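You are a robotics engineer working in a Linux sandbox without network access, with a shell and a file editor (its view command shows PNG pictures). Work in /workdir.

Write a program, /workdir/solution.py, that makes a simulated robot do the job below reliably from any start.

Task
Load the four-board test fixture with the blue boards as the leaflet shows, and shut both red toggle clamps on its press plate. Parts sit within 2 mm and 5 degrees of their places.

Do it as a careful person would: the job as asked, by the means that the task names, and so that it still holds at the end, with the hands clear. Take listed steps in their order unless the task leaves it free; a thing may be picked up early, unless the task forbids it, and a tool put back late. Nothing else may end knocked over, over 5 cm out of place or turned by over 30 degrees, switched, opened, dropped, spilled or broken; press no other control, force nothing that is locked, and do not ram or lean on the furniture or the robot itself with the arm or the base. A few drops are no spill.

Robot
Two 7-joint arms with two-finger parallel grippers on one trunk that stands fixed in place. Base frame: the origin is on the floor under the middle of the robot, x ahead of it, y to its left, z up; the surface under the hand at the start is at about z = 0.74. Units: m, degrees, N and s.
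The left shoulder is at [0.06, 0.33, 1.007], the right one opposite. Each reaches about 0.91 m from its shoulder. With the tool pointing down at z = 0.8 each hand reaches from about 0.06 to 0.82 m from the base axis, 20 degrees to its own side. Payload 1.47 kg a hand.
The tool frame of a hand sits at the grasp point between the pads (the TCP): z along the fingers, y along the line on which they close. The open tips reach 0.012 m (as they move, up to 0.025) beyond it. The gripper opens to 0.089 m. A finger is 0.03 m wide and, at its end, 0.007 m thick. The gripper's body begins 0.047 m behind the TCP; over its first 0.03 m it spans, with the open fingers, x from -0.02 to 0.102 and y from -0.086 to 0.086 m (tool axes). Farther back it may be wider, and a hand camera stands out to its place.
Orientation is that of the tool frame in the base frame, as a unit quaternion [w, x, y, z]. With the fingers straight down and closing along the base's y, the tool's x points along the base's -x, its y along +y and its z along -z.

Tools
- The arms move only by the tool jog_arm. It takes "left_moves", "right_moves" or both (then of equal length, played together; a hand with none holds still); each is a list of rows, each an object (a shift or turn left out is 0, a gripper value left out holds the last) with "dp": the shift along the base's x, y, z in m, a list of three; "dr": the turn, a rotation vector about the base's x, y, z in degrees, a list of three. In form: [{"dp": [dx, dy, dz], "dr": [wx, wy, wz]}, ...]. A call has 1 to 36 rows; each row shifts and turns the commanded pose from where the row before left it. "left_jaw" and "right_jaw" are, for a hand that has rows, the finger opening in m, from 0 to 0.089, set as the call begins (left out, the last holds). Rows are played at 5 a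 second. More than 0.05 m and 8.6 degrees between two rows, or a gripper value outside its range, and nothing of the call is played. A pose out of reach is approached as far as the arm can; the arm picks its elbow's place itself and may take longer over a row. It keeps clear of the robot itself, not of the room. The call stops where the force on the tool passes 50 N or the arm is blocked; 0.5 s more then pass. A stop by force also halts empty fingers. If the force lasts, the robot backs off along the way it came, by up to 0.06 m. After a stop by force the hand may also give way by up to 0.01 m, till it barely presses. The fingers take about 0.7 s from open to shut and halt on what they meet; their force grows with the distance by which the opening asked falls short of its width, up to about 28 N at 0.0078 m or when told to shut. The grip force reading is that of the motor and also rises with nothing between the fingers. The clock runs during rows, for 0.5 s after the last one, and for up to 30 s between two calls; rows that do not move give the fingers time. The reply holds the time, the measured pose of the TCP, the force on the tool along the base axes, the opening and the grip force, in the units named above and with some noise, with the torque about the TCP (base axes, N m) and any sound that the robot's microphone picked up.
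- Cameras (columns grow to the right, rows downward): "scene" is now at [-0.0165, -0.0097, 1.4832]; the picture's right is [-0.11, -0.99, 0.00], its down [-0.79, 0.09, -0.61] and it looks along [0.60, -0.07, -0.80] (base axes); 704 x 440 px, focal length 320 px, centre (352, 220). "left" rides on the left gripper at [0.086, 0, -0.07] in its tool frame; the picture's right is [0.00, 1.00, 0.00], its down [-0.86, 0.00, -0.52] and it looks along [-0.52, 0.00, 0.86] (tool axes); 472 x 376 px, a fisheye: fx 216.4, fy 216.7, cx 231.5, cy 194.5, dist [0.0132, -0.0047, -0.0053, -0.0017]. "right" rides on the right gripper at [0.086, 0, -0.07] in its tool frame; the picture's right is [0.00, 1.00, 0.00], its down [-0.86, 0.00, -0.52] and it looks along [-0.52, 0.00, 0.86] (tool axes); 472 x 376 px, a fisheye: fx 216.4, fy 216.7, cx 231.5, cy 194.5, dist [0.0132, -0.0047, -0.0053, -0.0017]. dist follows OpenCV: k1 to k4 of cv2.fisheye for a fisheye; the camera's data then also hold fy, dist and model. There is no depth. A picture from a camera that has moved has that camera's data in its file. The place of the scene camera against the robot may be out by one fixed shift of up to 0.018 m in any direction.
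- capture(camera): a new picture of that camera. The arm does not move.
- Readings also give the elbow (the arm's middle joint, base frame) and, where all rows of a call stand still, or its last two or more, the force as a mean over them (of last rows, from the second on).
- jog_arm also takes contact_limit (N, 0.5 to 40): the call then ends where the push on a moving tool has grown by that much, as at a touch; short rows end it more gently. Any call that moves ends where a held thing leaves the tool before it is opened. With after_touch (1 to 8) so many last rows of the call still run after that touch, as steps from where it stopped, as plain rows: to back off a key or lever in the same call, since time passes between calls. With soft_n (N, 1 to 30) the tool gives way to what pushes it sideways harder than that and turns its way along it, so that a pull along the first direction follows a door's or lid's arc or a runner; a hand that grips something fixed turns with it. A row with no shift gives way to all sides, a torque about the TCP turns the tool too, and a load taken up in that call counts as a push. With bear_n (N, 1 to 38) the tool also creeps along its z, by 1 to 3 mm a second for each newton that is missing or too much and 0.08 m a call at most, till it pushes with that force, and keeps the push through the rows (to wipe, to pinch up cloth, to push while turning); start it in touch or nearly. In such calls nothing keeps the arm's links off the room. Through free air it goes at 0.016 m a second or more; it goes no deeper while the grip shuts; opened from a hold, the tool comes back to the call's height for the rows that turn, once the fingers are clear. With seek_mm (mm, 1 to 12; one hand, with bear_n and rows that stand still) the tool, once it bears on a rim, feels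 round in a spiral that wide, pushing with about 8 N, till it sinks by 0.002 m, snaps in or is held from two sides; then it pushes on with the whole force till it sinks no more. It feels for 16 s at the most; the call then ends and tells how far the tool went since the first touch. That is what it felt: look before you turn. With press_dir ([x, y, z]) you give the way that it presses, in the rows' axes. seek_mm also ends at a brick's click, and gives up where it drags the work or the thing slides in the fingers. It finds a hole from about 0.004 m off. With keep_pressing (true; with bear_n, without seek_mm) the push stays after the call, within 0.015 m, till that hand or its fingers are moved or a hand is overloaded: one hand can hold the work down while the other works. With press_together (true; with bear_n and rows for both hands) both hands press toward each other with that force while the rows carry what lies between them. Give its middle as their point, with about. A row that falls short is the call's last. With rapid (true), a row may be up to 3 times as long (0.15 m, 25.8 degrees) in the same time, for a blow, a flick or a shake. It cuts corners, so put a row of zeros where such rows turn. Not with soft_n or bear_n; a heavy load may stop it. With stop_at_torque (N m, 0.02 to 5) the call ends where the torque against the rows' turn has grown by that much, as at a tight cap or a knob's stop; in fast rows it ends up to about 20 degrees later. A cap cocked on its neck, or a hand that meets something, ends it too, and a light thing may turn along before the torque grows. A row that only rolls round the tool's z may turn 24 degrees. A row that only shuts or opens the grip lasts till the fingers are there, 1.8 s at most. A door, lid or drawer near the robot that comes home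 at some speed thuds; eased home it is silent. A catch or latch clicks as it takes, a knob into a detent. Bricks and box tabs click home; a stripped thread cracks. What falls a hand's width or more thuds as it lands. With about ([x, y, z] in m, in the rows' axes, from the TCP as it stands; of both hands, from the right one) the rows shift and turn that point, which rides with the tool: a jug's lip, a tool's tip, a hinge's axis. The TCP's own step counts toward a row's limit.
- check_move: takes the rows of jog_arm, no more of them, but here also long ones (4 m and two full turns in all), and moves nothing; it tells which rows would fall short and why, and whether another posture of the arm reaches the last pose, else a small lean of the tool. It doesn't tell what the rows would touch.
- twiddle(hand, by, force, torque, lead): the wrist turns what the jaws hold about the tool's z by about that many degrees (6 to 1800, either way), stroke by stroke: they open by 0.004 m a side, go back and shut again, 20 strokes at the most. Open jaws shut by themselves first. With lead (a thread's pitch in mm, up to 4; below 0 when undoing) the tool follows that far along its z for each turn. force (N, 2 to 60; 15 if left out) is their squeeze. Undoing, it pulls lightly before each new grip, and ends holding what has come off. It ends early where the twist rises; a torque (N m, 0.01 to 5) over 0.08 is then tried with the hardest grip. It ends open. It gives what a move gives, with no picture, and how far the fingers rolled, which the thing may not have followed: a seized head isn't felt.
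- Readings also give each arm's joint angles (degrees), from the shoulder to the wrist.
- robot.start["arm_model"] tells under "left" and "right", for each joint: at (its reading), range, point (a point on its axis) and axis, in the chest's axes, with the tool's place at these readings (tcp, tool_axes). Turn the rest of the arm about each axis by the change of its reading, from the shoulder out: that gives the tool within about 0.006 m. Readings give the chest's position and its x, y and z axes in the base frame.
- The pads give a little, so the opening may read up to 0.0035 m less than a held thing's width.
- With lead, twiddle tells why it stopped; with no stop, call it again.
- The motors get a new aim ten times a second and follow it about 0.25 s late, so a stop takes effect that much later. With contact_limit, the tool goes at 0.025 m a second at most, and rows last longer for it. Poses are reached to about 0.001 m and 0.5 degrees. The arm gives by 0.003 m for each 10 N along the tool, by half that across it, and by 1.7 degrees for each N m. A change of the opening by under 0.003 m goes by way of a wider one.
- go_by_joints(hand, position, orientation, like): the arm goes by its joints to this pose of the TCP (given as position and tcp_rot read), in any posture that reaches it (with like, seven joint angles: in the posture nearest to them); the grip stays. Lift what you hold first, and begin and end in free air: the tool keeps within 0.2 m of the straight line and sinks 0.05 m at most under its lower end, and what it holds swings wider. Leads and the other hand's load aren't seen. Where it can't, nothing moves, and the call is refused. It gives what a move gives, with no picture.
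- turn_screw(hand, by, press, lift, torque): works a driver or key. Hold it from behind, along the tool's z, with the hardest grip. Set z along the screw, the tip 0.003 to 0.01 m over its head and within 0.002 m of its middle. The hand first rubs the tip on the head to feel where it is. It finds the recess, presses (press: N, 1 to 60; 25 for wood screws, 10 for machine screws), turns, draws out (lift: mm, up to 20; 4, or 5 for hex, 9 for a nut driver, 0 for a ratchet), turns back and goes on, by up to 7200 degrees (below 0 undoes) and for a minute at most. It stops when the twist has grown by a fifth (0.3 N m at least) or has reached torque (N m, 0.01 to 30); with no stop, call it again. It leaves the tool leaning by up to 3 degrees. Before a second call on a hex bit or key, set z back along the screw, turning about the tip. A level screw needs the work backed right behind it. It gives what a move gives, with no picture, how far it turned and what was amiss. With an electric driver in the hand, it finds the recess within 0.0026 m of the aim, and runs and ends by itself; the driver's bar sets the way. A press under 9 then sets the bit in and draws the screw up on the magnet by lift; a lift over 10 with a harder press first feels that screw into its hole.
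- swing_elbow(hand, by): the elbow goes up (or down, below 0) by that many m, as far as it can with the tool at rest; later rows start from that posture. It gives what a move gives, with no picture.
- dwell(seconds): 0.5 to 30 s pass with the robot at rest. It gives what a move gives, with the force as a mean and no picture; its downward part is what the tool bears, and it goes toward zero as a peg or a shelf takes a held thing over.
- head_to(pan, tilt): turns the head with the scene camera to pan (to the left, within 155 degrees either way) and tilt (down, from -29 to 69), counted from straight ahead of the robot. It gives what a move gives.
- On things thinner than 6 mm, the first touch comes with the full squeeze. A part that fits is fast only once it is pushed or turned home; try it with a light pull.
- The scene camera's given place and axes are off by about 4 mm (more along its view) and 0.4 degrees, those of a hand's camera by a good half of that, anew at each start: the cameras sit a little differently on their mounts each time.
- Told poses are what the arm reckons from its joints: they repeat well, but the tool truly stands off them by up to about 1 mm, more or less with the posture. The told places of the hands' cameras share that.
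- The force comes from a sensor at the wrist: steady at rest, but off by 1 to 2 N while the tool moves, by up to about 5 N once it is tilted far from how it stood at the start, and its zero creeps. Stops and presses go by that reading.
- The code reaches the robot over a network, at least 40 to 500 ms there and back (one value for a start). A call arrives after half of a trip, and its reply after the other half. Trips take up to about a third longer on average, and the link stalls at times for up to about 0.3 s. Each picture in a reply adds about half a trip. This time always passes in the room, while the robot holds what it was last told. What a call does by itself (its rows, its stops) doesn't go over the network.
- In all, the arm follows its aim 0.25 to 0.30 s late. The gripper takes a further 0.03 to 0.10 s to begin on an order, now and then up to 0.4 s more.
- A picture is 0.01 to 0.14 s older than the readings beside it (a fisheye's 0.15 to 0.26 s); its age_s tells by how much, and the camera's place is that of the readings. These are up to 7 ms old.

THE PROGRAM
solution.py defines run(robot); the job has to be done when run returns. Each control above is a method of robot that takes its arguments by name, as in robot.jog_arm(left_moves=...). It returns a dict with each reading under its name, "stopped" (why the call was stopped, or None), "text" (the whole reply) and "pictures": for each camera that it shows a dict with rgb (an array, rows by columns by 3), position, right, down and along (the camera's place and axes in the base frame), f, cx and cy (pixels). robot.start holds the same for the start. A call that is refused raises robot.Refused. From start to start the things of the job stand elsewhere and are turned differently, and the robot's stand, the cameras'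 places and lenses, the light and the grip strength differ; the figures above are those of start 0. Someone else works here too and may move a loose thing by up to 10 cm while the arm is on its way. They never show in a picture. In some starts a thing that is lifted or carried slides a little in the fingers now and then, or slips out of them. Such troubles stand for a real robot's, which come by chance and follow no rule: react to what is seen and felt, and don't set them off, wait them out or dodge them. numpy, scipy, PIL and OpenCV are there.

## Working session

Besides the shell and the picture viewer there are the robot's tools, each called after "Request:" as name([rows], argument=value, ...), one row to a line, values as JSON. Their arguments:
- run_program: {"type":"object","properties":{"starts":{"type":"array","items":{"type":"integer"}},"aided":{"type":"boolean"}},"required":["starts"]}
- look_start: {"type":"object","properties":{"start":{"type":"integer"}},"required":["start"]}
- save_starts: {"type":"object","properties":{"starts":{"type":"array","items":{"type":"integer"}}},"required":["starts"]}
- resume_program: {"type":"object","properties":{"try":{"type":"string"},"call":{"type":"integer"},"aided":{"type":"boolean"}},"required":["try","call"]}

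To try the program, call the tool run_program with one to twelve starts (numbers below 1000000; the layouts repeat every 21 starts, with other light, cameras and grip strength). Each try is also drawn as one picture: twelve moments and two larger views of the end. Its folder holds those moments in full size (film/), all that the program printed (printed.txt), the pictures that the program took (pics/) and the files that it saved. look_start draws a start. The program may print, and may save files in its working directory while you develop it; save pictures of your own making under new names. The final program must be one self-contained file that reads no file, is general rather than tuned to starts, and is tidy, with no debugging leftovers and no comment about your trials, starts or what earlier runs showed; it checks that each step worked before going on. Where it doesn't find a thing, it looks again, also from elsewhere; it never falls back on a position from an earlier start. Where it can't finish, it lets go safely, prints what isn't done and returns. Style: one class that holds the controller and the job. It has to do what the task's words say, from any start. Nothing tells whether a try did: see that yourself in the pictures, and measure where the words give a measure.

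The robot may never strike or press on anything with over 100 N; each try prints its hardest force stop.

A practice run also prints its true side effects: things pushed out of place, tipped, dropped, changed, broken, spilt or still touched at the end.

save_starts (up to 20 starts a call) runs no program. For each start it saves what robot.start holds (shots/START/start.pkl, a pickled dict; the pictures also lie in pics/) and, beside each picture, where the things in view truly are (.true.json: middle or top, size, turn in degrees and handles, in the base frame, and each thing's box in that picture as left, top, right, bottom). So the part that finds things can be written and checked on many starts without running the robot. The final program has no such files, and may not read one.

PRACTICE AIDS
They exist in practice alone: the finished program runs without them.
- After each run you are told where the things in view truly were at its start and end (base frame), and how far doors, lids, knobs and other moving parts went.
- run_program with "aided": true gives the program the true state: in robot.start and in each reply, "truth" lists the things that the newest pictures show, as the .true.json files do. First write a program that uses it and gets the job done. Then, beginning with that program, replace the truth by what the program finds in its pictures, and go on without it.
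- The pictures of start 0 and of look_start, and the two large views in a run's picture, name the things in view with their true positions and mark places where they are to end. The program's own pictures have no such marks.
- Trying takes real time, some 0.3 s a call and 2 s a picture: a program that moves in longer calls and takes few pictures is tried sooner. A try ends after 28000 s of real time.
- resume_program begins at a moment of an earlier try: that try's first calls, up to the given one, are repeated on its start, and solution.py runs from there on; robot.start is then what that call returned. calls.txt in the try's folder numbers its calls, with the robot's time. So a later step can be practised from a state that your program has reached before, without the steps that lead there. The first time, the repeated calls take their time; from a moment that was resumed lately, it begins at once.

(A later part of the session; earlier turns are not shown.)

```bash
cd /workdir && cat src/a_geom.py src/b_vision.py
```

```text
from types import SimpleNamespace

import cv2
import numpy as np
from scipy import ndimage
from scipy.spatial.transform import Rotation

# ------------------------------------------------------------------ poses and boxes

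UP = np.array([0.0, 0.0, 1.0])


def pose(position=(0, 0, 0), rotation=None):
    result = np.eye(4)
    result[:3, 3] = position
    if rotation is not None:
        result[:3, :3] = rotation
    return result


def turn(axis, degrees):
    return pose(rotation=Rotation.from_euler(axis, degrees, degrees=True).as_matrix())


def shift(x=0.0, y=0.0, z=0.0):
    return pose((x, y, z))


def twist(six):
    return pose(six[:3], Rotation.from_rotvec(six[3:]).as_matrix())


def inverse(frame):
    return pose(-frame[:3, :3].T @ frame[:3, 3], frame[:3, :3].T)


def apply(frame, points):
    return np.asarray(points) @ frame[:3, :3].T + frame[:3, 3]


def unit(vectors):
    return vectors / (np.linalg.norm(vectors, axis=-1, keepdims=True) + 1e-12)


def rotation_between(start, end):
    """Rotation vector in the base frame, in degrees."""
    return np.degrees(Rotation.from_matrix(end[:3, :3] @ start[:3, :3].T).as_rotvec())


def gap(a, b):
    """Distance and angle between two poses."""
    return np.linalg.norm(a[:3, 3] - b[:3, 3]), np.linalg.norm(rotation_between(a, b))


def blend(a, b, part):
    spin = Rotation.from_rotvec(np.radians(rotation_between(a, b)) * part).as_matrix()
    return pose(a[:3, 3] + (b[:3, 3] - a[:3, 3]) * part, spin @ a[:3, :3])


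def heading(frame):
    return np.degrees(np.arctan2(frame[1, 0], frame[0, 0]))


def lean(frame):
    return np.degrees(np.arccos(np.clip(frame[2, 2], -1, 1)))


def box(x, y, z):
    """A box as (pose, half sizes), from its span along each axis; one number n means -n to n."""
    spans = np.array([(-s, s) if np.isscalar(s) else sorted(s) for s in (x, y, z)], float)
    return pose(spans.mean(1)), (spans[:, 1] - spans[:, 0]) / 2


def placed(frame, boxes, grow=0.0):
    return [(frame @ middle, half + grow) for middle, half in boxes]


def hidden(points, eye, boxes):
    """Which points are hidden from the eye by one of the boxes."""
    result = np.zeros(len(points), bool)
    for middle, half in boxes:
        into = inverse(middle)
        start = apply(into, points)
        way = apply(into, eye) - start
        way[np.abs(way) < 1e-9] = 1e-9
        low, high = (-half - start) / way, (half - start) / way
        enter, leave = np.minimum(low, high).max(1), np.maximum(low, high).min(1)
        result |= (np.maximum(enter, 0) + 0.004 < np.minimum(leave, 1))
    return result


# ------------------------------------------------------------------ the gripper

def finger_reach(width):
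    """How far the finger tips stand beyond the TCP at this opening."""
    return 0.0252 - 2.1 * max(width - 0.01, 0) ** 2


def finger_boxes(width):
    tip, inner, boxes = finger_reach(width), width / 2, []
    for side in (-1, 1):
        boxes += [box(0.015, (side * inner, side * (inner + 0.007)), (tip - 0.042, tip)),
                  box(0.010, (side * inner, side * (inner + 0.0135)), (tip - 0.05, tip - 0.009)),
                  box(0.016, (side * inner, side * (inner + 0.026)), (tip - 0.08, tip - 0.04)),
                  box(0.008, (side * inner, side * (0.055 + 0.36 * width)), (tip - 0.1, tip - 0.052))]
    return boxes


PALM = [box((-0.024, 0.030), 0.052, (-0.10, -0.047))]
WRIST = [box(0.04, 0.052, (-0.16, -0.10)), box((-0.06, -0.03), 0.017, (-0.125, -0.08)),
         box((0.07, 0.11), 0.014, (-0.102, -0.066)), box((0.03, 0.075), 0.006, (-0.13, -0.085)),
         box(0.055, 0.055, (-0.30, -0.16))]
DOWN = turn('y', 180)
CAMERA = pose((0.086, 0, -0.07)) @ turn('y', -31.1) @ turn('z', 90)


# ------------------------------------------------------------------ pictures

def make_view(picture, mount=np.eye(4), blockers=()):
    """A picture with its camera; mount corrects the camera's told place."""
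    left, _, right = np.linalg.svd(np.array([picture[k] for k in ('right', 'down', 'along')], float).T)
    told = pose(picture['position'], left @ right)
    rgb = np.asarray(picture['rgb'], np.float32)
    rows, columns = rgb.shape[:2]
    level = np.median(rgb[rows // 8:rows * 2 // 3, columns // 5:-columns // 5].mean(2))
    return SimpleNamespace(
        told=told, frame=told @ mount, rgb=rgb / max(level, 30.0), blockers=list(blockers),
        focal=np.array([picture['f'], picture.get('fy', picture['f'])], float),
        centre=np.array([picture['cx'], picture['cy']], float), dist=picture.get('dist'))


def lens_gain(view, angle):
    return 1 + np.polyval(list(view.dist[::-1]) + [0], angle * angle)


def project(view, points, frame=None):
    local = apply(inverse(view.frame if frame is None else frame), points)
    if view.dist is None:
        return view.centre + view.focal * local[..., :2] / np.maximum(local[..., 2:], 1e-6)
    radius = np.linalg.norm(local[..., :2], axis=-1, keepdims=True) + 1e-12
    angle = np.minimum(np.arctan2(radius, local[..., 2:]), 1.4)
    return view.centre + view.focal * local[..., :2] * angle * lens_gain(view, angle) / radius


def in_picture(view, pixels, border=6):
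    size = np.array(view.rgb.shape[1::-1])
    inside = np.all((pixels > border) & (pixels < size - 1 - border), -1)
    if view.dist is not None:
        inside &= np.linalg.norm(pixels - view.centre, axis=-1) < size[0] / 2 - 4 - border
    return inside


def in_sight(view, points, blockers=()):
    return in_picture(view, project(view, points)) & ~hidden(points, view.frame[:3, 3], [*view.blockers, *blockers])


def sample(image, pixels):
    flat = pixels.reshape(-1, 2).astype(np.float32)
    rows = np.resize(flat, (len(flat) // 1000 + 1, 1000, 2))
    values = cv2.remap(image, rows, None, cv2.INTER_LINEAR, borderMode=cv2.BORDER_REPLICATE)
    return values.reshape(-1, image.shape[2])[:len(flat)].reshape(*pixels.shape[:-1], -1)


# ------------------------------------------------------------------ edge models
# An edge is a row of: point, tangent, the normals of its two faces, the colour weights by which its inner side
# stands out (zero: any change of colour), and whether it shows only as an outline of its body.

def line(start, end, face, outward, colour, outline=False, spacing=0.004):
    start, end = np.array(start, float), np.array(end, float)
    count = max(2, int(round(np.linalg.norm(end - start) / spacing)))
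    points = start + np.outer((np.arange(count) + 0.75) / (count + 0.5), end - start)
    rest = np.r_[unit(end - start), face, outward, colour, outline]
    return np.c_[points, np.tile(rest, (count, 1))]


def rectangle(x, y, z, colour, spacing=0.004, facing=1):
    middle, half = box(x, y, (z, z))
    corners = middle[:3, 3] + half * np.array([(-1, -1, 0), (1, -1, 0), (1, 1, 0), (-1, 1, 0), (-1, -1, 0)])
    return np.vstack([line(a, b, facing * UP, np.cross(unit(b - a), UP), colour, False, spacing)
                      for a, b in zip(corners, corners[1:])])


def circle(x, y, z, radius, colour, count=12, facing=1):
    angles = np.arange(count) * 2 * np.pi / count
    outward = np.c_[np.cos(angles), np.sin(angles), np.zeros(count)]
    return np.c_[(x, y, z) + radius * outward, np.cross(UP, outward), np.tile(facing * UP, (count, 1)), outward,
                 np.tile(np.r_[colour, 0], (count, 1))]


def outline(body, colour, spacing=0.004):
    """The twelve edges of a box, each of which counts where it bounds the box in the picture."""
    middle, half = body
    edges, axes = [], np.eye(3)
    for along in range(3):
        for first in (-1, 1):
            for second in (-1, 1):
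                a, b = first * axes[along - 1], second * axes[along - 2]
                at, reach = middle[:3, 3] + (a + b) * half, axes[along] * half
                edges.append(line(at - reach, at + reach, a, b, colour, True, spacing))
    return np.vstack(edges)


def visible_edges(model, frame, view, blockers=()):
    """The model's edges that show in the view: their rows, pixels and outward directions in the picture."""
    eye = apply(inverse(frame), view.frame[:3, 3])
    edges = model.edges(eye) if callable(model.edges) else model.edges
    toward = unit(eye - edges[:, :3])
    first, second = (toward * edges[:, 6:9]).sum(1), (toward * edges[:, 9:12]).sum(1)
    edges = edges[np.where(edges[:, 15] > 0, first * second < 0, first > 0.15)]
    edges = edges[~hidden(edges[:, :3], eye, model.solids)]
    edges = edges[in_sight(view, apply(frame, edges[:, :3]), blockers)]
    points = edges[:, :3]
    pixels = project(view, apply(frame, points))
    along = unit(project(view, apply(frame, points + 1e-4 * edges[:, 3:6])) - pixels)
    outward = edges[:, 9:12] + edges[:, 6:9] * edges[:, 15:]
    across = along[:, ::-1] * (1, -1)
    side = ((project(view, apply(frame, points + 1e-4 * outward)) - pixels) * across).sum(1)
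    return edges, pixels, across * np.sign(side)[:, None]


def contrast(change, colour):
    """How strongly a change of colour from inside to outside fits an edge's weights."""
    return np.where(colour.any(-1), -(change * colour).sum(-1), 2.5 * np.linalg.norm(change, axis=-1))


def match_edges(model, frame, view, reach, blockers=()):
    """Looks across each visible edge for its place in the picture."""
    edges, pixels, across = visible_edges(model, frame, view, blockers)
    if not len(edges):
        return SimpleNamespace(view=view, points=edges[:, :3], pixels=pixels, across=across, strength=np.zeros(0))
    steps = np.arange(-reach - 3, reach + 3.01, 0.5)
    spots = pixels[:, None] + steps[:, None] * across[:, None]
    sideways = across[:, None, ::-1] * (1, -1)
    profile = np.mean([sample(view.rgb, spots + s * sideways) for s in (-1, 0, 1)], 0)
    change = ndimage.gaussian_filter1d(profile, 1.4, axis=1, order=1, mode='nearest') * 6
    response = contrast(change, edges[:, None, 12:15])
    peak = (response >= np.roll(response, 1, 1)) & (response >= np.roll(response, -1, 1)) & (np.abs(steps) <= reach)
    merit = np.where(peak, np.minimum(response, 1.5) * np.exp(-0.5 * (steps / reach) ** 2), 0)
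    best, row = np.clip(merit.argmax(1), 1, len(steps) - 2), np.arange(len(edges))
    before, at, after = (response[row, best + k] for k in (-1, 0, 1))
    offset = steps[best] + 0.25 * np.clip((after - before) / np.maximum(2 * at - before - after, 1e-6), -1, 1)
    return SimpleNamespace(view=view, points=edges[:, :3], pixels=pixels + offset[:, None] * across, across=across,
                           strength=np.where(merit.max(1) > 0, at, 0))


def fit(model, frame, views, freedom, reaches=(4, 3, 2, 1.5), blockers=(), mount_freedom=None):
    """Moves the model till its edges lie on those of the pictures.

    freedom is the doubt about the first guess along and about the model's axes (m, degrees). With mount_freedom
    the camera's mount is fitted too. quality is the share of the visible edges that were found in place.
    """
    doubt = np.array([*freedom, *(mount_freedom or ())], float).reshape(-1, 3)
    doubt[1::2] = np.radians(doubt[1::2])
    doubt = doubt.ravel()
    state, starts = np.zeros(len(doubt)), [view.frame for view in views]

    def unpack(x):
        x = x * doubt
        return frame @ twist(x[:6]), twist(x[6:]) if mount_freedom else np.eye(4)

    def misses(x):
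        moved, mount = unpack(x)
        return np.concatenate([((project(m.view, apply(moved, m.points), start @ mount) - m.pixels) * m.across).sum(1)
                               for m, start in zip(matches, starts)])

    for reach in reaches:
        moved, mount = unpack(state)
        matches = [match_edges(model, moved, SimpleNamespace(**{**vars(view), 'frame': view.frame @ mount}), reach,
                               blockers) for view in views]
        strength = np.concatenate([m.strength for m in matches])
        if len(strength) < 12:
            return SimpleNamespace(frame=frame, mount=np.eye(4), quality=0.0, count=0)
        trust = np.clip((strength - 0.1) / 0.5, 0, 1)
        miss = misses(state)
        slope = np.array([(misses(state + 1e-3 * e) - miss) / 1e-3 for e in np.eye(len(state))]).T
        step = np.zeros(len(state))
        for width in (reach, reach / 2, reach / 3, reach / 4, reach / 4):
            weight = trust / (1 + ((miss + slope @ step) / width) ** 2) ** 2
            step = -np.linalg.solve(slope.T @ (slope * weight[:, None]) + np.eye(len(state)),
                                    slope.T @ (weight * miss) + state)
        state = state + step
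    found = (np.abs(misses(state)) < 0.8) & (strength > 0.2)
    moved, mount = unpack(state)
    return SimpleNamespace(frame=moved, mount=mount, quality=found.mean(), count=int(found.sum()))


def sweep(model, frames, views, radius, blockers=()):
    """Slides each of the poses over the bench within the radius; gives (score, pose), the best first."""
    per_pixel = min(np.linalg.norm(v.frame[:3, 3] - frames[0][:3, 3]) / v.focal[0] for v in views)
    ticks = np.linspace(-radius, radius, 2 * min(int(np.ceil(radius / (2 * per_pixel))), 10) + 1)
    moves = np.stack(np.meshgrid(ticks, ticks), -1).reshape(-1, 2)
    blur = max(1.3, 0.6 * (ticks[1] - ticks[0]) / per_pixel)
    slopes = [np.dstack(np.gradient(cv2.GaussianBlur(v.rgb, (0, 0), blur), axis=(1, 0))) * 2.5 * blur for v in views]
    results = []
    for frame in frames:
        total, count = np.zeros(len(moves)), 20
        for view, slope in zip(views, slopes):
            edges, pixels, across = visible_edges(model, frame, view, blockers)
            if not len(edges):
                continue
            points = apply(frame, edges[:, :3])
            drift = np.stack([(project(view, points + 1e-3 * e) - pixels) / 1e-3 for e in np.eye(3)[:2]])
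            spots = pixels + np.tensordot(moves, drift, 1)
            change = (sample(slope[..., :3], spots) * across[:, :1] + sample(slope[..., 3:], spots) * across[:, 1:])
            total += np.clip(contrast(change, edges[:, 12:15]), -0.6, 0.6).sum(1)
            count += len(edges)
        results.append((total.max() / count, shift(*moves[total.argmax()]) @ frame))
    return sorted(results, key=lambda result: -result[0])
```

```bash
cd /workdir && cat src/c_models.py src/d_arm.py
```

```text
# ------------------------------------------------------------------ the parts
# Each part has x along its length, y toward the back of the fixture and its origin in the middle of its underside;
# the fixture's origin is in the middle of its top.

LIGHT, BLUE, BROWN, GOLD, CLEAR, GREY, RED, ANY = np.array(
    [(0.8, 0.8, 0.8), (-1.5, -1.5, 3), (3, -3, 0), (2, 2, -4), (0, -7, 7), (4, -3, 0), (3, -1.5, -1.5), (0, 0, 0)], float)
DARK = -LIGHT
SIDES = (-1, 1)
BENCH_HEIGHT, FIXTURE_HEIGHT = 0.74, 0.042
FIXTURE_TOP = BENCH_HEIGHT + FIXTURE_HEIGHT
BUSHES = [(side * 0.106, 0.052) for side in SIDES]
SLOTS = [(side * 0.052, row * 0.031) for row in (1, -1) for side in SIDES]
SLOT_HEIGHT = 0.011
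POST_LENGTH, BUSH_DEPTH = 0.073, 0.0175
SOCKETS = [shift(side * 0.025, 0, 0.004) for side in SIDES]
CLAMP_PIVOT, CLAMP_OPEN = (0.135, 0.045), 58.0


def grasps(roll, width, opening, low, high, tilts, cost=0.0):
    """Ways to pinch an upright body in a part's middle between two heights, as tool poses in the part's frame."""
    pad = np.array([(x, 0, finger_reach(width) - z) for x in np.linspace(-0.015, 0.015, 31)
                    for z in np.linspace(0, 0.04, 41)])
    result = []
    for side in (0, 180):
        for tilt in tilts:
            spin = turn('z', roll + side) @ turn('y', 180 + tilt)
            touch = apply(spin, pad)
            rise = low - touch[:, 2].min()
            x, y, _ = touch[touch[:, 2] + rise < high].mean(0)
            result.append(SimpleNamespace(tool=shift(-x, -y, rise) @ spin, width=width, opening=opening, cost=cost))
    return result


def fixture_model():
    edges = [rectangle((x - 0.002, x + 0.002), (y - 0.002, y + 0.002), 0, GOLD, 0.01)[::2]
             for x in 0.008 * (np.arange(16) - 7.5) for y in (-0.008, 0, 0.008)]
    edges.append(rectangle(0.1588, 0.0838, 0, GREY, 0.008))
    solids = []
    for side, (x, y) in zip(SIDES, BUSHES):
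        inner, outer, half, top = side * 0.1236, side * 0.162, 0.0197, 0.0375
        solids += [box((inner, outer), half, (0, top)), box((inner, side * 0.21), 0.012, (top, 0.11))]
        edges += [circle(x, y, 0, 0.009, GOLD, 16), circle(x, y, 0, 0.0048, DARK, 16),
                  line((inner, -half, 0), (inner, half, 0), (-side, 0, 0), -UP, DARK, True)]
        for end in SIDES:
            foot, face = (inner, end * half, 0), (0, end, 0)
            edges += [line(foot, (inner, end * half, top), (-side, 0, 0), face, DARK, True),
                      line(foot, (side * 0.155, end * half, 0), face, -UP, DARK, True)]
    return SimpleNamespace(name='fixture', edges=np.vstack(edges), solids=solids)


def leaflet_model():
    slope = turn('x', -30)
    face, rise = -slope[:3, 1], slope[:3, 2]
    corners = [np.array([side * 0.21, 0, 0.005]) for side in SIDES]
    edges = [line(*corners, face, -rise, LIGHT, False, 0.01)]
    edges += [line(corner, corner + 0.17 * rise, face, (side, 0, 0), LIGHT, False, 0.005)
              for side, corner in zip(SIDES, corners)]
    return SimpleNamespace(name='leaflet', edges=np.vstack(edges), solids=[],
                           bulk=placed(shift(z=0.005) @ slope, [box(0.213, (-0.002, 0.1), (-0.006, 0.31))]))


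def holder_model():
    body = box(0.045, 0.016, (0, 0.0192))
    posts = [box((side * 0.019, side * 0.031), 0.006, (0, 0.077)) for side in SIDES]
    return SimpleNamespace(name='post holder', edges=outline(body, DARK), solids=[body] + posts, count=1, mark=0.015,
                           bulk=[body, box(0.061, 0.009, (0, 0.006))], turns=range(0, 180, 6))


def post_along(middle, way):
    """The pose of a post with its middle here and its tip this way; its x points down as far as it can."""
    across = unit(np.cross(way, (1e-6, 0, -1)))
    return pose(middle - way * POST_LENGTH / 2, np.c_[np.cross(across, way), across, way])


def post_model():
    profile = [(0.005, 0.001), (0.005, 0.062), (0.0025, POST_LENGTH)]
    rims = np.vstack([circle(0, 0, 0, 0.005, ANY, 24, facing=-1), circle(0, 0, POST_LENGTH, 0.0025, ANY, 12)])
    rims[:, 15] = True

    def edges(eye):
        toward = unit(eye * (1, 1, 0))
        return np.vstack([rims] + [line(r1 * out + z1 * UP, r2 * out + z2 * UP, toward, out, ANY, False, 0.002)
                                   for out in np.outer(SIDES, np.cross(UP, toward))
                                   for (r1, z1), (r2, z2) in zip(profile, profile[1:])])

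    lying = post_along(0.005 * UP, np.array([1.0, 0, 0]))
    flat = [(shift(x), grasp) for x in (-0.015, 0.015)
            for grasp in grasps(0, 0.01, 0.026, 0.0013, 0.006, (-45, -38, -30, -15, 0, 15, 30, 38, 45), cost=1)]
    flat += [(shift(y=y), grasp) for y, tilts in ((-0.01, [0]), (0, range(-30, 31, 15)), (0.01, [0]))
             for grasp in grasps(90, POST_LENGTH, 0.087, 0.0013, 0.0075, tilts, cost=2)]
    for offset, grasp in flat:
        grasp.tool = inverse(lying) @ offset @ grasp.tool
    return SimpleNamespace(
        name='guide post', edges=edges, solids=[], bulk=[box(0.005, 0.005, (0, POST_LENGTH))], count=2,
        grasps=grasps(0, 0.010, 0.026, 0.043, 0.068, range(-48, 49, 6))[:17] + [grasp for _, grasp in flat],
        spins=[turn('z', angle) for angle in range(0, 360, 15)], rests=[shift(), lying],
        seats=[shift(x, y, -BUSH_DEPTH) for x, y in BUSHES], entry=[(0, 0, BUSH_DEPTH + 0.03), (0, 0, BUSH_DEPTH + 0.01)])


def nest_model():
    grip = box(0.0055, 0.0253, (0.005, 0.025))
    edges = [rectangle(0.12, 0.07, 0.005, BROWN, 0.008), outline(grip, 0.5 * DARK - 0.7 * BROWN),
             rectangle(0.0202, (-0.067, -0.057), 0.005, LIGHT)]
    edges += [circle(x, y, 0.005, 0.0051, -BROWN, 16) for x, y in BUSHES]
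    edges += [circle(x + i * 0.029, y + j * 0.016, SLOT_HEIGHT, 0.00415, LIGHT)
              for x, y in SLOTS for i in SIDES for j in SIDES]
    return SimpleNamespace(
        name='probe nest', edges=np.vstack(edges), solids=[grip], count=1, mark=0.018, turns=range(0, 360, 4),
        bulk=[box(0.12, 0.07, (0, 0.005)), box(0.085, 0.051, (0.005, SLOT_HEIGHT)), grip],
        grasps=grasps(90, 0.011, 0.022, 0.009, 0.025, range(-35, 36, 5)), spins=[shift()], rests=[shift()],
        seats=[shift()], entry=[(0, -0.11, 0.068), (0, 0, 0.068)])


def board_model():
    card = box(0.035, 0.022, (0, 0.0016))
    relay, plug = box(0.0119, 0.008, (0.0016, 0.0173)), box(0.0201, (0.0136, 0.0206), (0.0016, 0.0075))
    edges = [rectangle(0.035, 0.022, 0.0016, BLUE, 0.003), outline(relay, 0.5 * DARK - 0.7 * BLUE, 0.003),
             rectangle(0.0201, (0.0136, 0.0206), 0.0075, LIGHT, 0.003)]
    for side in SIDES:
        edges += [circle(side * 0.029, -0.016, 0.0016, 0.0039, 0.6 * GOLD, 16),
                  circle(side * 0.029, -0.016, 0.0016, 0.0022, 1.5 * DARK, 10)]
    tilts = range(-42, 43, 7)
    return SimpleNamespace(
        name='board', edges=np.vstack(edges), solids=[relay, plug], count=4, mark=0.003, turns=range(0, 360, 10),
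        bulk=[card, plug, relay], spins=[shift()], rests=[shift()],
        grasps=grasps(0, 0.016, 0.028, 0.0096, 0.0173, tilts) + grasps(90, 0.0238, 0.036, 0.0096, 0.0173, tilts),
        seats=[shift(x, y, SLOT_HEIGHT) for x, y in SLOTS], entry=[(0, 0, 0.02), (0, 0, 0.011)])


def plate_model():
    sheet, bar = box(0.1198, 0.0698, (0.027, 0.035)), box(0.0444, 0.0067, (0.0518, 0.0637))
    stems = [box((side * 0.0337, side * 0.0445), 0.0062, (0.035, 0.0518)) for side in SIDES]
    screws = [(side * 0.108, y) for side in SIDES for y in (-0.0558, 0.028)]
    legs = [box((x - 0.004, x + 0.004), (y - 0.004, y + 0.004), (0, 0.027)) for x, y in screws]
    edges = [outline(sheet, CLEAR, 0.008), outline(bar, DARK)] + [outline(stem, DARK) for stem in stems]
    edges += [circle(x, y, 0.0358, 0.0036, ANY, 10) for x, y in screws]
    edges += [circle(x, y, 0.035, 0.00585, ANY, 12) for x, y in BUSHES]
    edges += [circle(x + side * 0.022, y - 0.003, 0.027, 0.0037, 1.5 * LIGHT, 10) for x, y in SLOTS for side in SIDES]
    return SimpleNamespace(
        name='press plate', edges=np.vstack(edges), solids=[bar] + stems, count=1, mark=0.055, turns=range(0, 360, 4),
        bulk=[sheet, box(0.078, 0.038, (0.0076, 0.027)), *legs, *stems, bar],
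        grasps=grasps(0, 0.0134, 0.034, 0.041, 0.0637, range(-35, 36, 5)), spins=[shift()], rests=[shift()],
        seats=[shift(z=0.005)], entry=[(0, -0.11, 0.035), (0, 0, 0.035)])


def lever_model():
    """The red grip of a clamp, with z from its pivot to its end."""
    def edges(eye):
        toward = unit(eye * (1, 1, 0))
        sideways = np.cross(UP, toward)
        return np.vstack([line(0.0068 * side * sideways + 0.05 * UP, 0.0072 * side * sideways + 0.074 * UP, toward,
                               side * sideways, RED, False, 0.002) for side in SIDES])

    return SimpleNamespace(name='clamp lever', edges=edges, solids=[], bulk=[box(0.007, 0.007, (0, 0.081))],
                           grasps=grasps(0, 0.013, 0.032, 0.056, 0.08, range(-50, 51, 10)))


FIXTURE, LEAFLET, HOLDER, LEVER = fixture_model(), leaflet_model(), holder_model(), lever_model()
PARTS = POST, NEST, BOARD, PLATE = post_model(), nest_model(), board_model(), plate_model()


def lever_frame(side, angle):
    """The pose of a clamp's lever in the fixture's frame, opened by this angle."""
    return turn('z', 90 - 90 * side) @ shift(CLAMP_PIVOT[0], 0, CLAMP_PIVOT[1]) @ turn('y', angle)


def clamp_boxes(side, shut):
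    """The clamp without its lever."""
    base = [box((0.1236, 0.162), 0.0197, (0, 0.0375)), box((0.128, 0.158), 0.009, (0.0375, 0.064))]
    if shut:
        bar = [box((0.096, 0.15), 0.006, (0.052, 0.064)), box((0.1, 0.116), 0.008, (0.04, 0.078))]
    else:
        bar = [box((0.139, 0.151), 0.006, (0.05, 0.107)), box((0.122, 0.168), 0.008, (0.087, 0.103))]
    return placed(turn('z', 90 - 90 * side), base + bar)


BENCH = box(0.61, (-0.445, 0.35), (-0.2, -FIXTURE_HEIGHT))
BODY = box(0.163, 0.088, (-FIXTURE_HEIGHT, 0))
RACK = box(0.2, (-0.157, -0.107), (-FIXTURE_HEIGHT, -0.033))
LOAD_SPACE = box(0.125, 0.078, (0, 0.1))
FENCE_DISTANCE = 0.61
FENCE, WALL = box((FENCE_DISTANCE, 0.7), 1, 1), box(1, (0.36, 0.5), 1)
STATION = [BENCH, BODY, RACK, FENCE, WALL, box(0.182, 0.012, (-FIXTURE_HEIGHT, -0.035))]


# ------------------------------------------------------------------ the arms

def make_arm(description, chest):
    axes = unit(np.array(description['axis'], float)) @ chest[:3, :3].T
    points = apply(chest, description['point'])
    return SimpleNamespace(
        at=np.radians(description['at']), limits=np.radians(description['range']), axes=axes, points=points,
        cross=np.cross(np.eye(3), axes[:, None]), shoulder=points[0], fence=-1.0,
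        tool=chest @ pose(description['tcp'], np.array(description['tool_axes'], float).T))


def forward(arm, joints):
    """For rows of joint angles: the tool's poses, and the axes and points of the joints."""
    frames = np.tile(np.eye(4), (len(joints), 1, 1))
    axes, points = np.zeros((2, len(joints), 7, 3))
    for k in range(7):
        axes[:, k] = frames[:, :3, :3] @ arm.axes[k]
        points[:, k] = frames[:, :3, :3] @ arm.points[k] + frames[:, :3, 3]
        angle, cross = (joints[:, k] - arm.at[k])[:, None, None], arm.cross[k]
        step = np.tile(np.eye(4), (len(joints), 1, 1))
        step[:, :3, :3] += np.sin(angle) * cross + (1 - np.cos(angle)) * (cross @ cross)
        step[:, :3, 3] = arm.points[k] - step[:, :3, :3] @ arm.points[k]
        frames = frames @ step
    return frames @ arm.tool, axes, points


def nudge(arm, joints, targets, free=np.ones(7)):
    """The least step of the free joints (radians) toward the poses, and how far off the tool was before it."""
    frames, axes, points = forward(arm, joints)
    spin = Rotation.from_matrix(targets[:, :3, :3] @ frames[:, :3, :3].transpose(0, 2, 1)).as_rotvec()
    miss = np.c_[targets[:, :3, 3] - frames[:, :3, 3], 0.3 * spin]
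    slope = np.concatenate([np.cross(axes, frames[:, None, :3, 3] - points), 0.3 * axes], 2) * free[:, None]
    step = (slope @ np.linalg.solve(slope.transpose(0, 2, 1) @ slope + 1e-4 * np.eye(6), miss[..., None]))[..., 0]
    return step / np.maximum(1, np.abs(step).max(1, keepdims=True) / 0.4), np.linalg.norm(miss, axis=1)


def leeway(arm, joints):
    """How far the joints stay within their comfortable bounds (degrees), and elbow and wrist off the fence (mm)."""
    fence = 1000 * (forward(arm, np.radians(joints))[2][:, 3:5, 1] - arm.fence - (0.135, 0.115))
    return np.c_[joints[:, 3] - 35, 160 - joints[:, 3], 100 - np.abs(joints[:, 4]), joints[:, 5] - 5,
                 166 - np.abs(joints[:, 6]), 100 - np.abs(joints[:, 0]), fence]


def solve(arm, targets, slack=0):
    """Joint angles (degrees) that reach the poses with the elbow up, and their strain (inf: out of bounds)."""
    targets = np.asarray(targets)
    wrists = targets[:, :3, 3] - 0.25 * targets[:, :3, 2] - arm.shoulder
    joints = np.tile(np.radians([0.0, 20, 0, 95, 0, 65, 0]), (len(targets), 1))
    joints[:, 0] = np.arctan2(wrists[:, 1], wrists[:, 0]) * np.sign(arm.axes[0, 2])
    local = np.einsum('nji,nj->ni', forward(arm, joints)[0][:, :3, :3], targets[:, :3, 0])
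    joints[:, 6] = np.arctan2(local[:, 1], local[:, 0]) * np.sign(arm.axes[6] @ arm.tool[:3, 2])
    for _ in range(18):
        step, miss = nudge(arm, joints, targets, np.arange(7) != 2)
        joints += step
        joints[:, 3] = np.clip(joints[:, 3], np.radians(28), np.radians(175))
    joints = (np.degrees(joints) + 180) % 360 - 180
    spare = leeway(arm, joints)
    strain = (np.clip(1 - spare / 25, 0, None) ** 2).sum(1)
    return joints, np.where((miss < 5e-4) & (spare.min(1) > -slack), strain, np.inf)


def follow(arm, joints, tools):
    """The joint angles (degrees) through which the robot, moving them as little as it can, takes the tool."""
    joints, result = np.radians([joints]), []
    for tool in tools:
        for _ in range(3):
            joints = joints + nudge(arm, joints, tool[None])[0]
        result.append(np.degrees(joints[0]))
    return np.array(result)


def unfold(arm, tools, level):
    """Tool poses, turned by level, as rows of position, tilt (a rotation vector) and roll the way the wrist can go."""
    frames = np.array(tools) @ level
    axes = np.cross(-UP, frames[:, :3, 2])
    tilts = unit(axes) * np.arctan2(np.linalg.norm(axes, axis=1), -frames[:, 2, 2])[:, None]
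    rest = DOWN[:3, :3] @ Rotation.from_rotvec(-tilts).as_matrix() @ frames[:, :3, :3]
    rolls = np.arctan2(rest[:, 1, 0], rest[:, 0, 0])
    wrist = np.radians(solve(arm, tools)[0][:, 6]) * np.sign(arm.axes[6] @ arm.tool[:3, 2])
    rolls += 2 * np.pi * np.round((wrist - wrist[0] - rolls + rolls[0]) / (2 * np.pi))
    return np.c_[frames[:, :3, 3], tilts, rolls]


def stretch(first, last, level, step, degrees):
    """Evenly spaced tool poses from after the first unfolded pose to the last."""
    change = last - first
    angle = np.degrees(np.linalg.norm(change[3:6]) + abs(change[6]))
    count = int(np.ceil(max(np.linalg.norm(change[:3]) / step, angle / degrees, 1e-6)))
    states = first + np.outer(np.arange(1, count + 1) / count, change)
    frames = np.tile(np.eye(4), (count, 1, 1))
    frames[:, :3, 3] = states[:, :3]
    frames[:, :3, :3] = (Rotation.from_rotvec(states[:, 3:6]).as_matrix() @ DOWN[:3, :3]
                         @ Rotation.from_rotvec(states[:, 6:] * UP).as_matrix())
    return list(frames @ level.T)


# ------------------------------------------------------------------ keeping clear

CORNERS = np.array([(x, y, z) for x in SIDES for y in SIDES for z in SIDES], float)
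EXITS = [UP] + [UP + slope * turn('z', a)[:3, 0] for slope in (0.35, 0.8) for a in range(0, 360, 45)]


def solid(boxes, wire=False):
    """Boxes as arrays, with their corners or, for a wire frame, with points along their edges too."""
    points = [apply(middle, CORNERS * half) for middle, half in boxes]
    if wire:
        points += [apply(middle, outline(box(*half), ANY, 0.01)[:, :3]) for middle, half in boxes]
    points = np.vstack(points)
    return SimpleNamespace(into=np.array([inverse(middle)[:3] for middle, _ in boxes]).transpose(1, 0, 2),
                           halves=np.array([half for _, half in boxes], np.float32).T[..., None],
                           points=np.vstack([points.T, np.ones(len(points))]).astype(np.float32))


def distance(body, frame, other):
    """The least distance, along a box's axes, from the body's points at this pose to the other's boxes."""
    local = ((other.into.reshape(-1, 4) @ frame).astype(np.float32) @ body.points).reshape(3, -1, body.points.shape[1])
    local = np.abs(local, out=local)
    local -= other.halves
    return float(local.max(0).min())


def clearance(tool, body, room):
    return min(distance(body, tool, room), distance(room, inverse(tool), body))


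def underside(frame, body):
    return (frame[2] @ body.points).min()


def tightness(spare):
    return 2.5 * max(0, 1 - spare / 0.008) ** 2 if spare > 0.001 else np.inf


def under(point, boxes, margin):
    """Whether the point, seen from above, lies in one of the boxes."""
    return hidden(np.array([point - UP * 0.3]), point + UP * 0.1, placed(np.eye(4), boxes, margin))[0]


def gripper(width, load=()):
    return solid([*finger_boxes(width), *PALM, *WRIST, *load], wire=True)


def way_out(tool, body, room, rise, exits=EXITS):
    """The steepest way up from the pose that stays clear: its direction, and its least clearance."""
    best = UP, -np.inf
    for way in exits:
        spare = np.inf
        for height in np.arange(0.015, rise + 0.01, 0.015):
            spare = min(spare, clearance(shift(*way * height) @ tool, body, room))
            if spare < best[1]:
                break
        if spare > best[1] + 0.001:
            best = way, spare
        if spare > 0.008:
            break
    return best


def route(arm, start, goal, body, room, floor, in_hand=None, pace=0.035, detour=None):
    """The lowest clear way between two poses that stays above the floor, as rows of poses; None if there is none.

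    A held thing that is level at both ends stays level. The detour is a shift to begin with, if that is possible.
    """
    level = np.eye(4)
    if in_hand is not None and max(lean(start @ in_hand), lean(goal @ in_hand)) < 20:
        level = pose(rotation=in_hand[:3, :3]) @ DOWN
    ends = [(end[:3, 3], clearance(end, body, room) - 0.001) for end in (start, goal)]
    lowest = floor + max(end[2, 3] - underside(end, body) for end in (start, goal))
    first, last = unfold(arm, [start, goal], level)
    outs = [way_out(end, body, room, 0.12)[0] for end in (start, goal)]
    front = np.array([-0.12, 0, 0, 0, 0, 0, 0])

    def clear(a, b, margin):
        return all(clearance(tool, body, room) > min(
            margin, *(spare + max(0, np.linalg.norm(tool[:2, 3] - at[:2]) - 0.03) / 10 for at, spare in ends))
            for tool in stretch(a, b, level, 0.012, 7))

    def ways():
        near = (np.abs(last - first) < (0.05, 0.05, 1, 0.5, 0.5, 1, 0.7)).all()
        if near or (detour is None and min(first[2], last[2]) > lowest):
            yield first, last
        for height in lowest + np.array([0, 0.015, 0.03, 0.05, 0.07, 0.1, 0.13, 0.17, 0.22]):
            a, b = (end + np.r_[out * max(height - end[2], 0), 0, 0, 0, 0] for end, out in zip((first, last), outs))
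            if detour is not None:
                yield first, a, a + np.r_[detour, 0, 0, 0, 0], b, last
                yield first, a, np.r_[a[:3] + detour, b[3:]], b, last
            for middle in ([], [np.r_[a[:3], b[3:]]], [b + front], [a + front], [a + front, b + front]):
                yield first, a, *middle, b, last

    for margin, way in ((margin, way) for margin in (0.012, 0.006, 0.003) for way in ways()):
        legs = [(a, b) for a, b in zip(way, way[1:]) if np.abs(b - a).max() > 1e-4]
        if all(clear(a, b, margin) for a, b in legs):
            rows = [tool for a, b in legs for tool in stretch(a, b, level, pace, 8) + stretch(b, b, level, 1, 1)] + [goal]
            joints, strain = solve(arm, rows, slack=8)
            if np.isfinite(strain).all() and np.abs(np.diff(joints, axis=0)).max(initial=0) < 45:
                return rows
    return None


def viewpoint(point, away, spin):
    """The tool's pose with this orientation that shows the point in the free part of its camera's picture."""
    return shift(*point - apply(spin @ CAMERA, away * unit(np.array([0, -0.22, 1])))) @ spin
```

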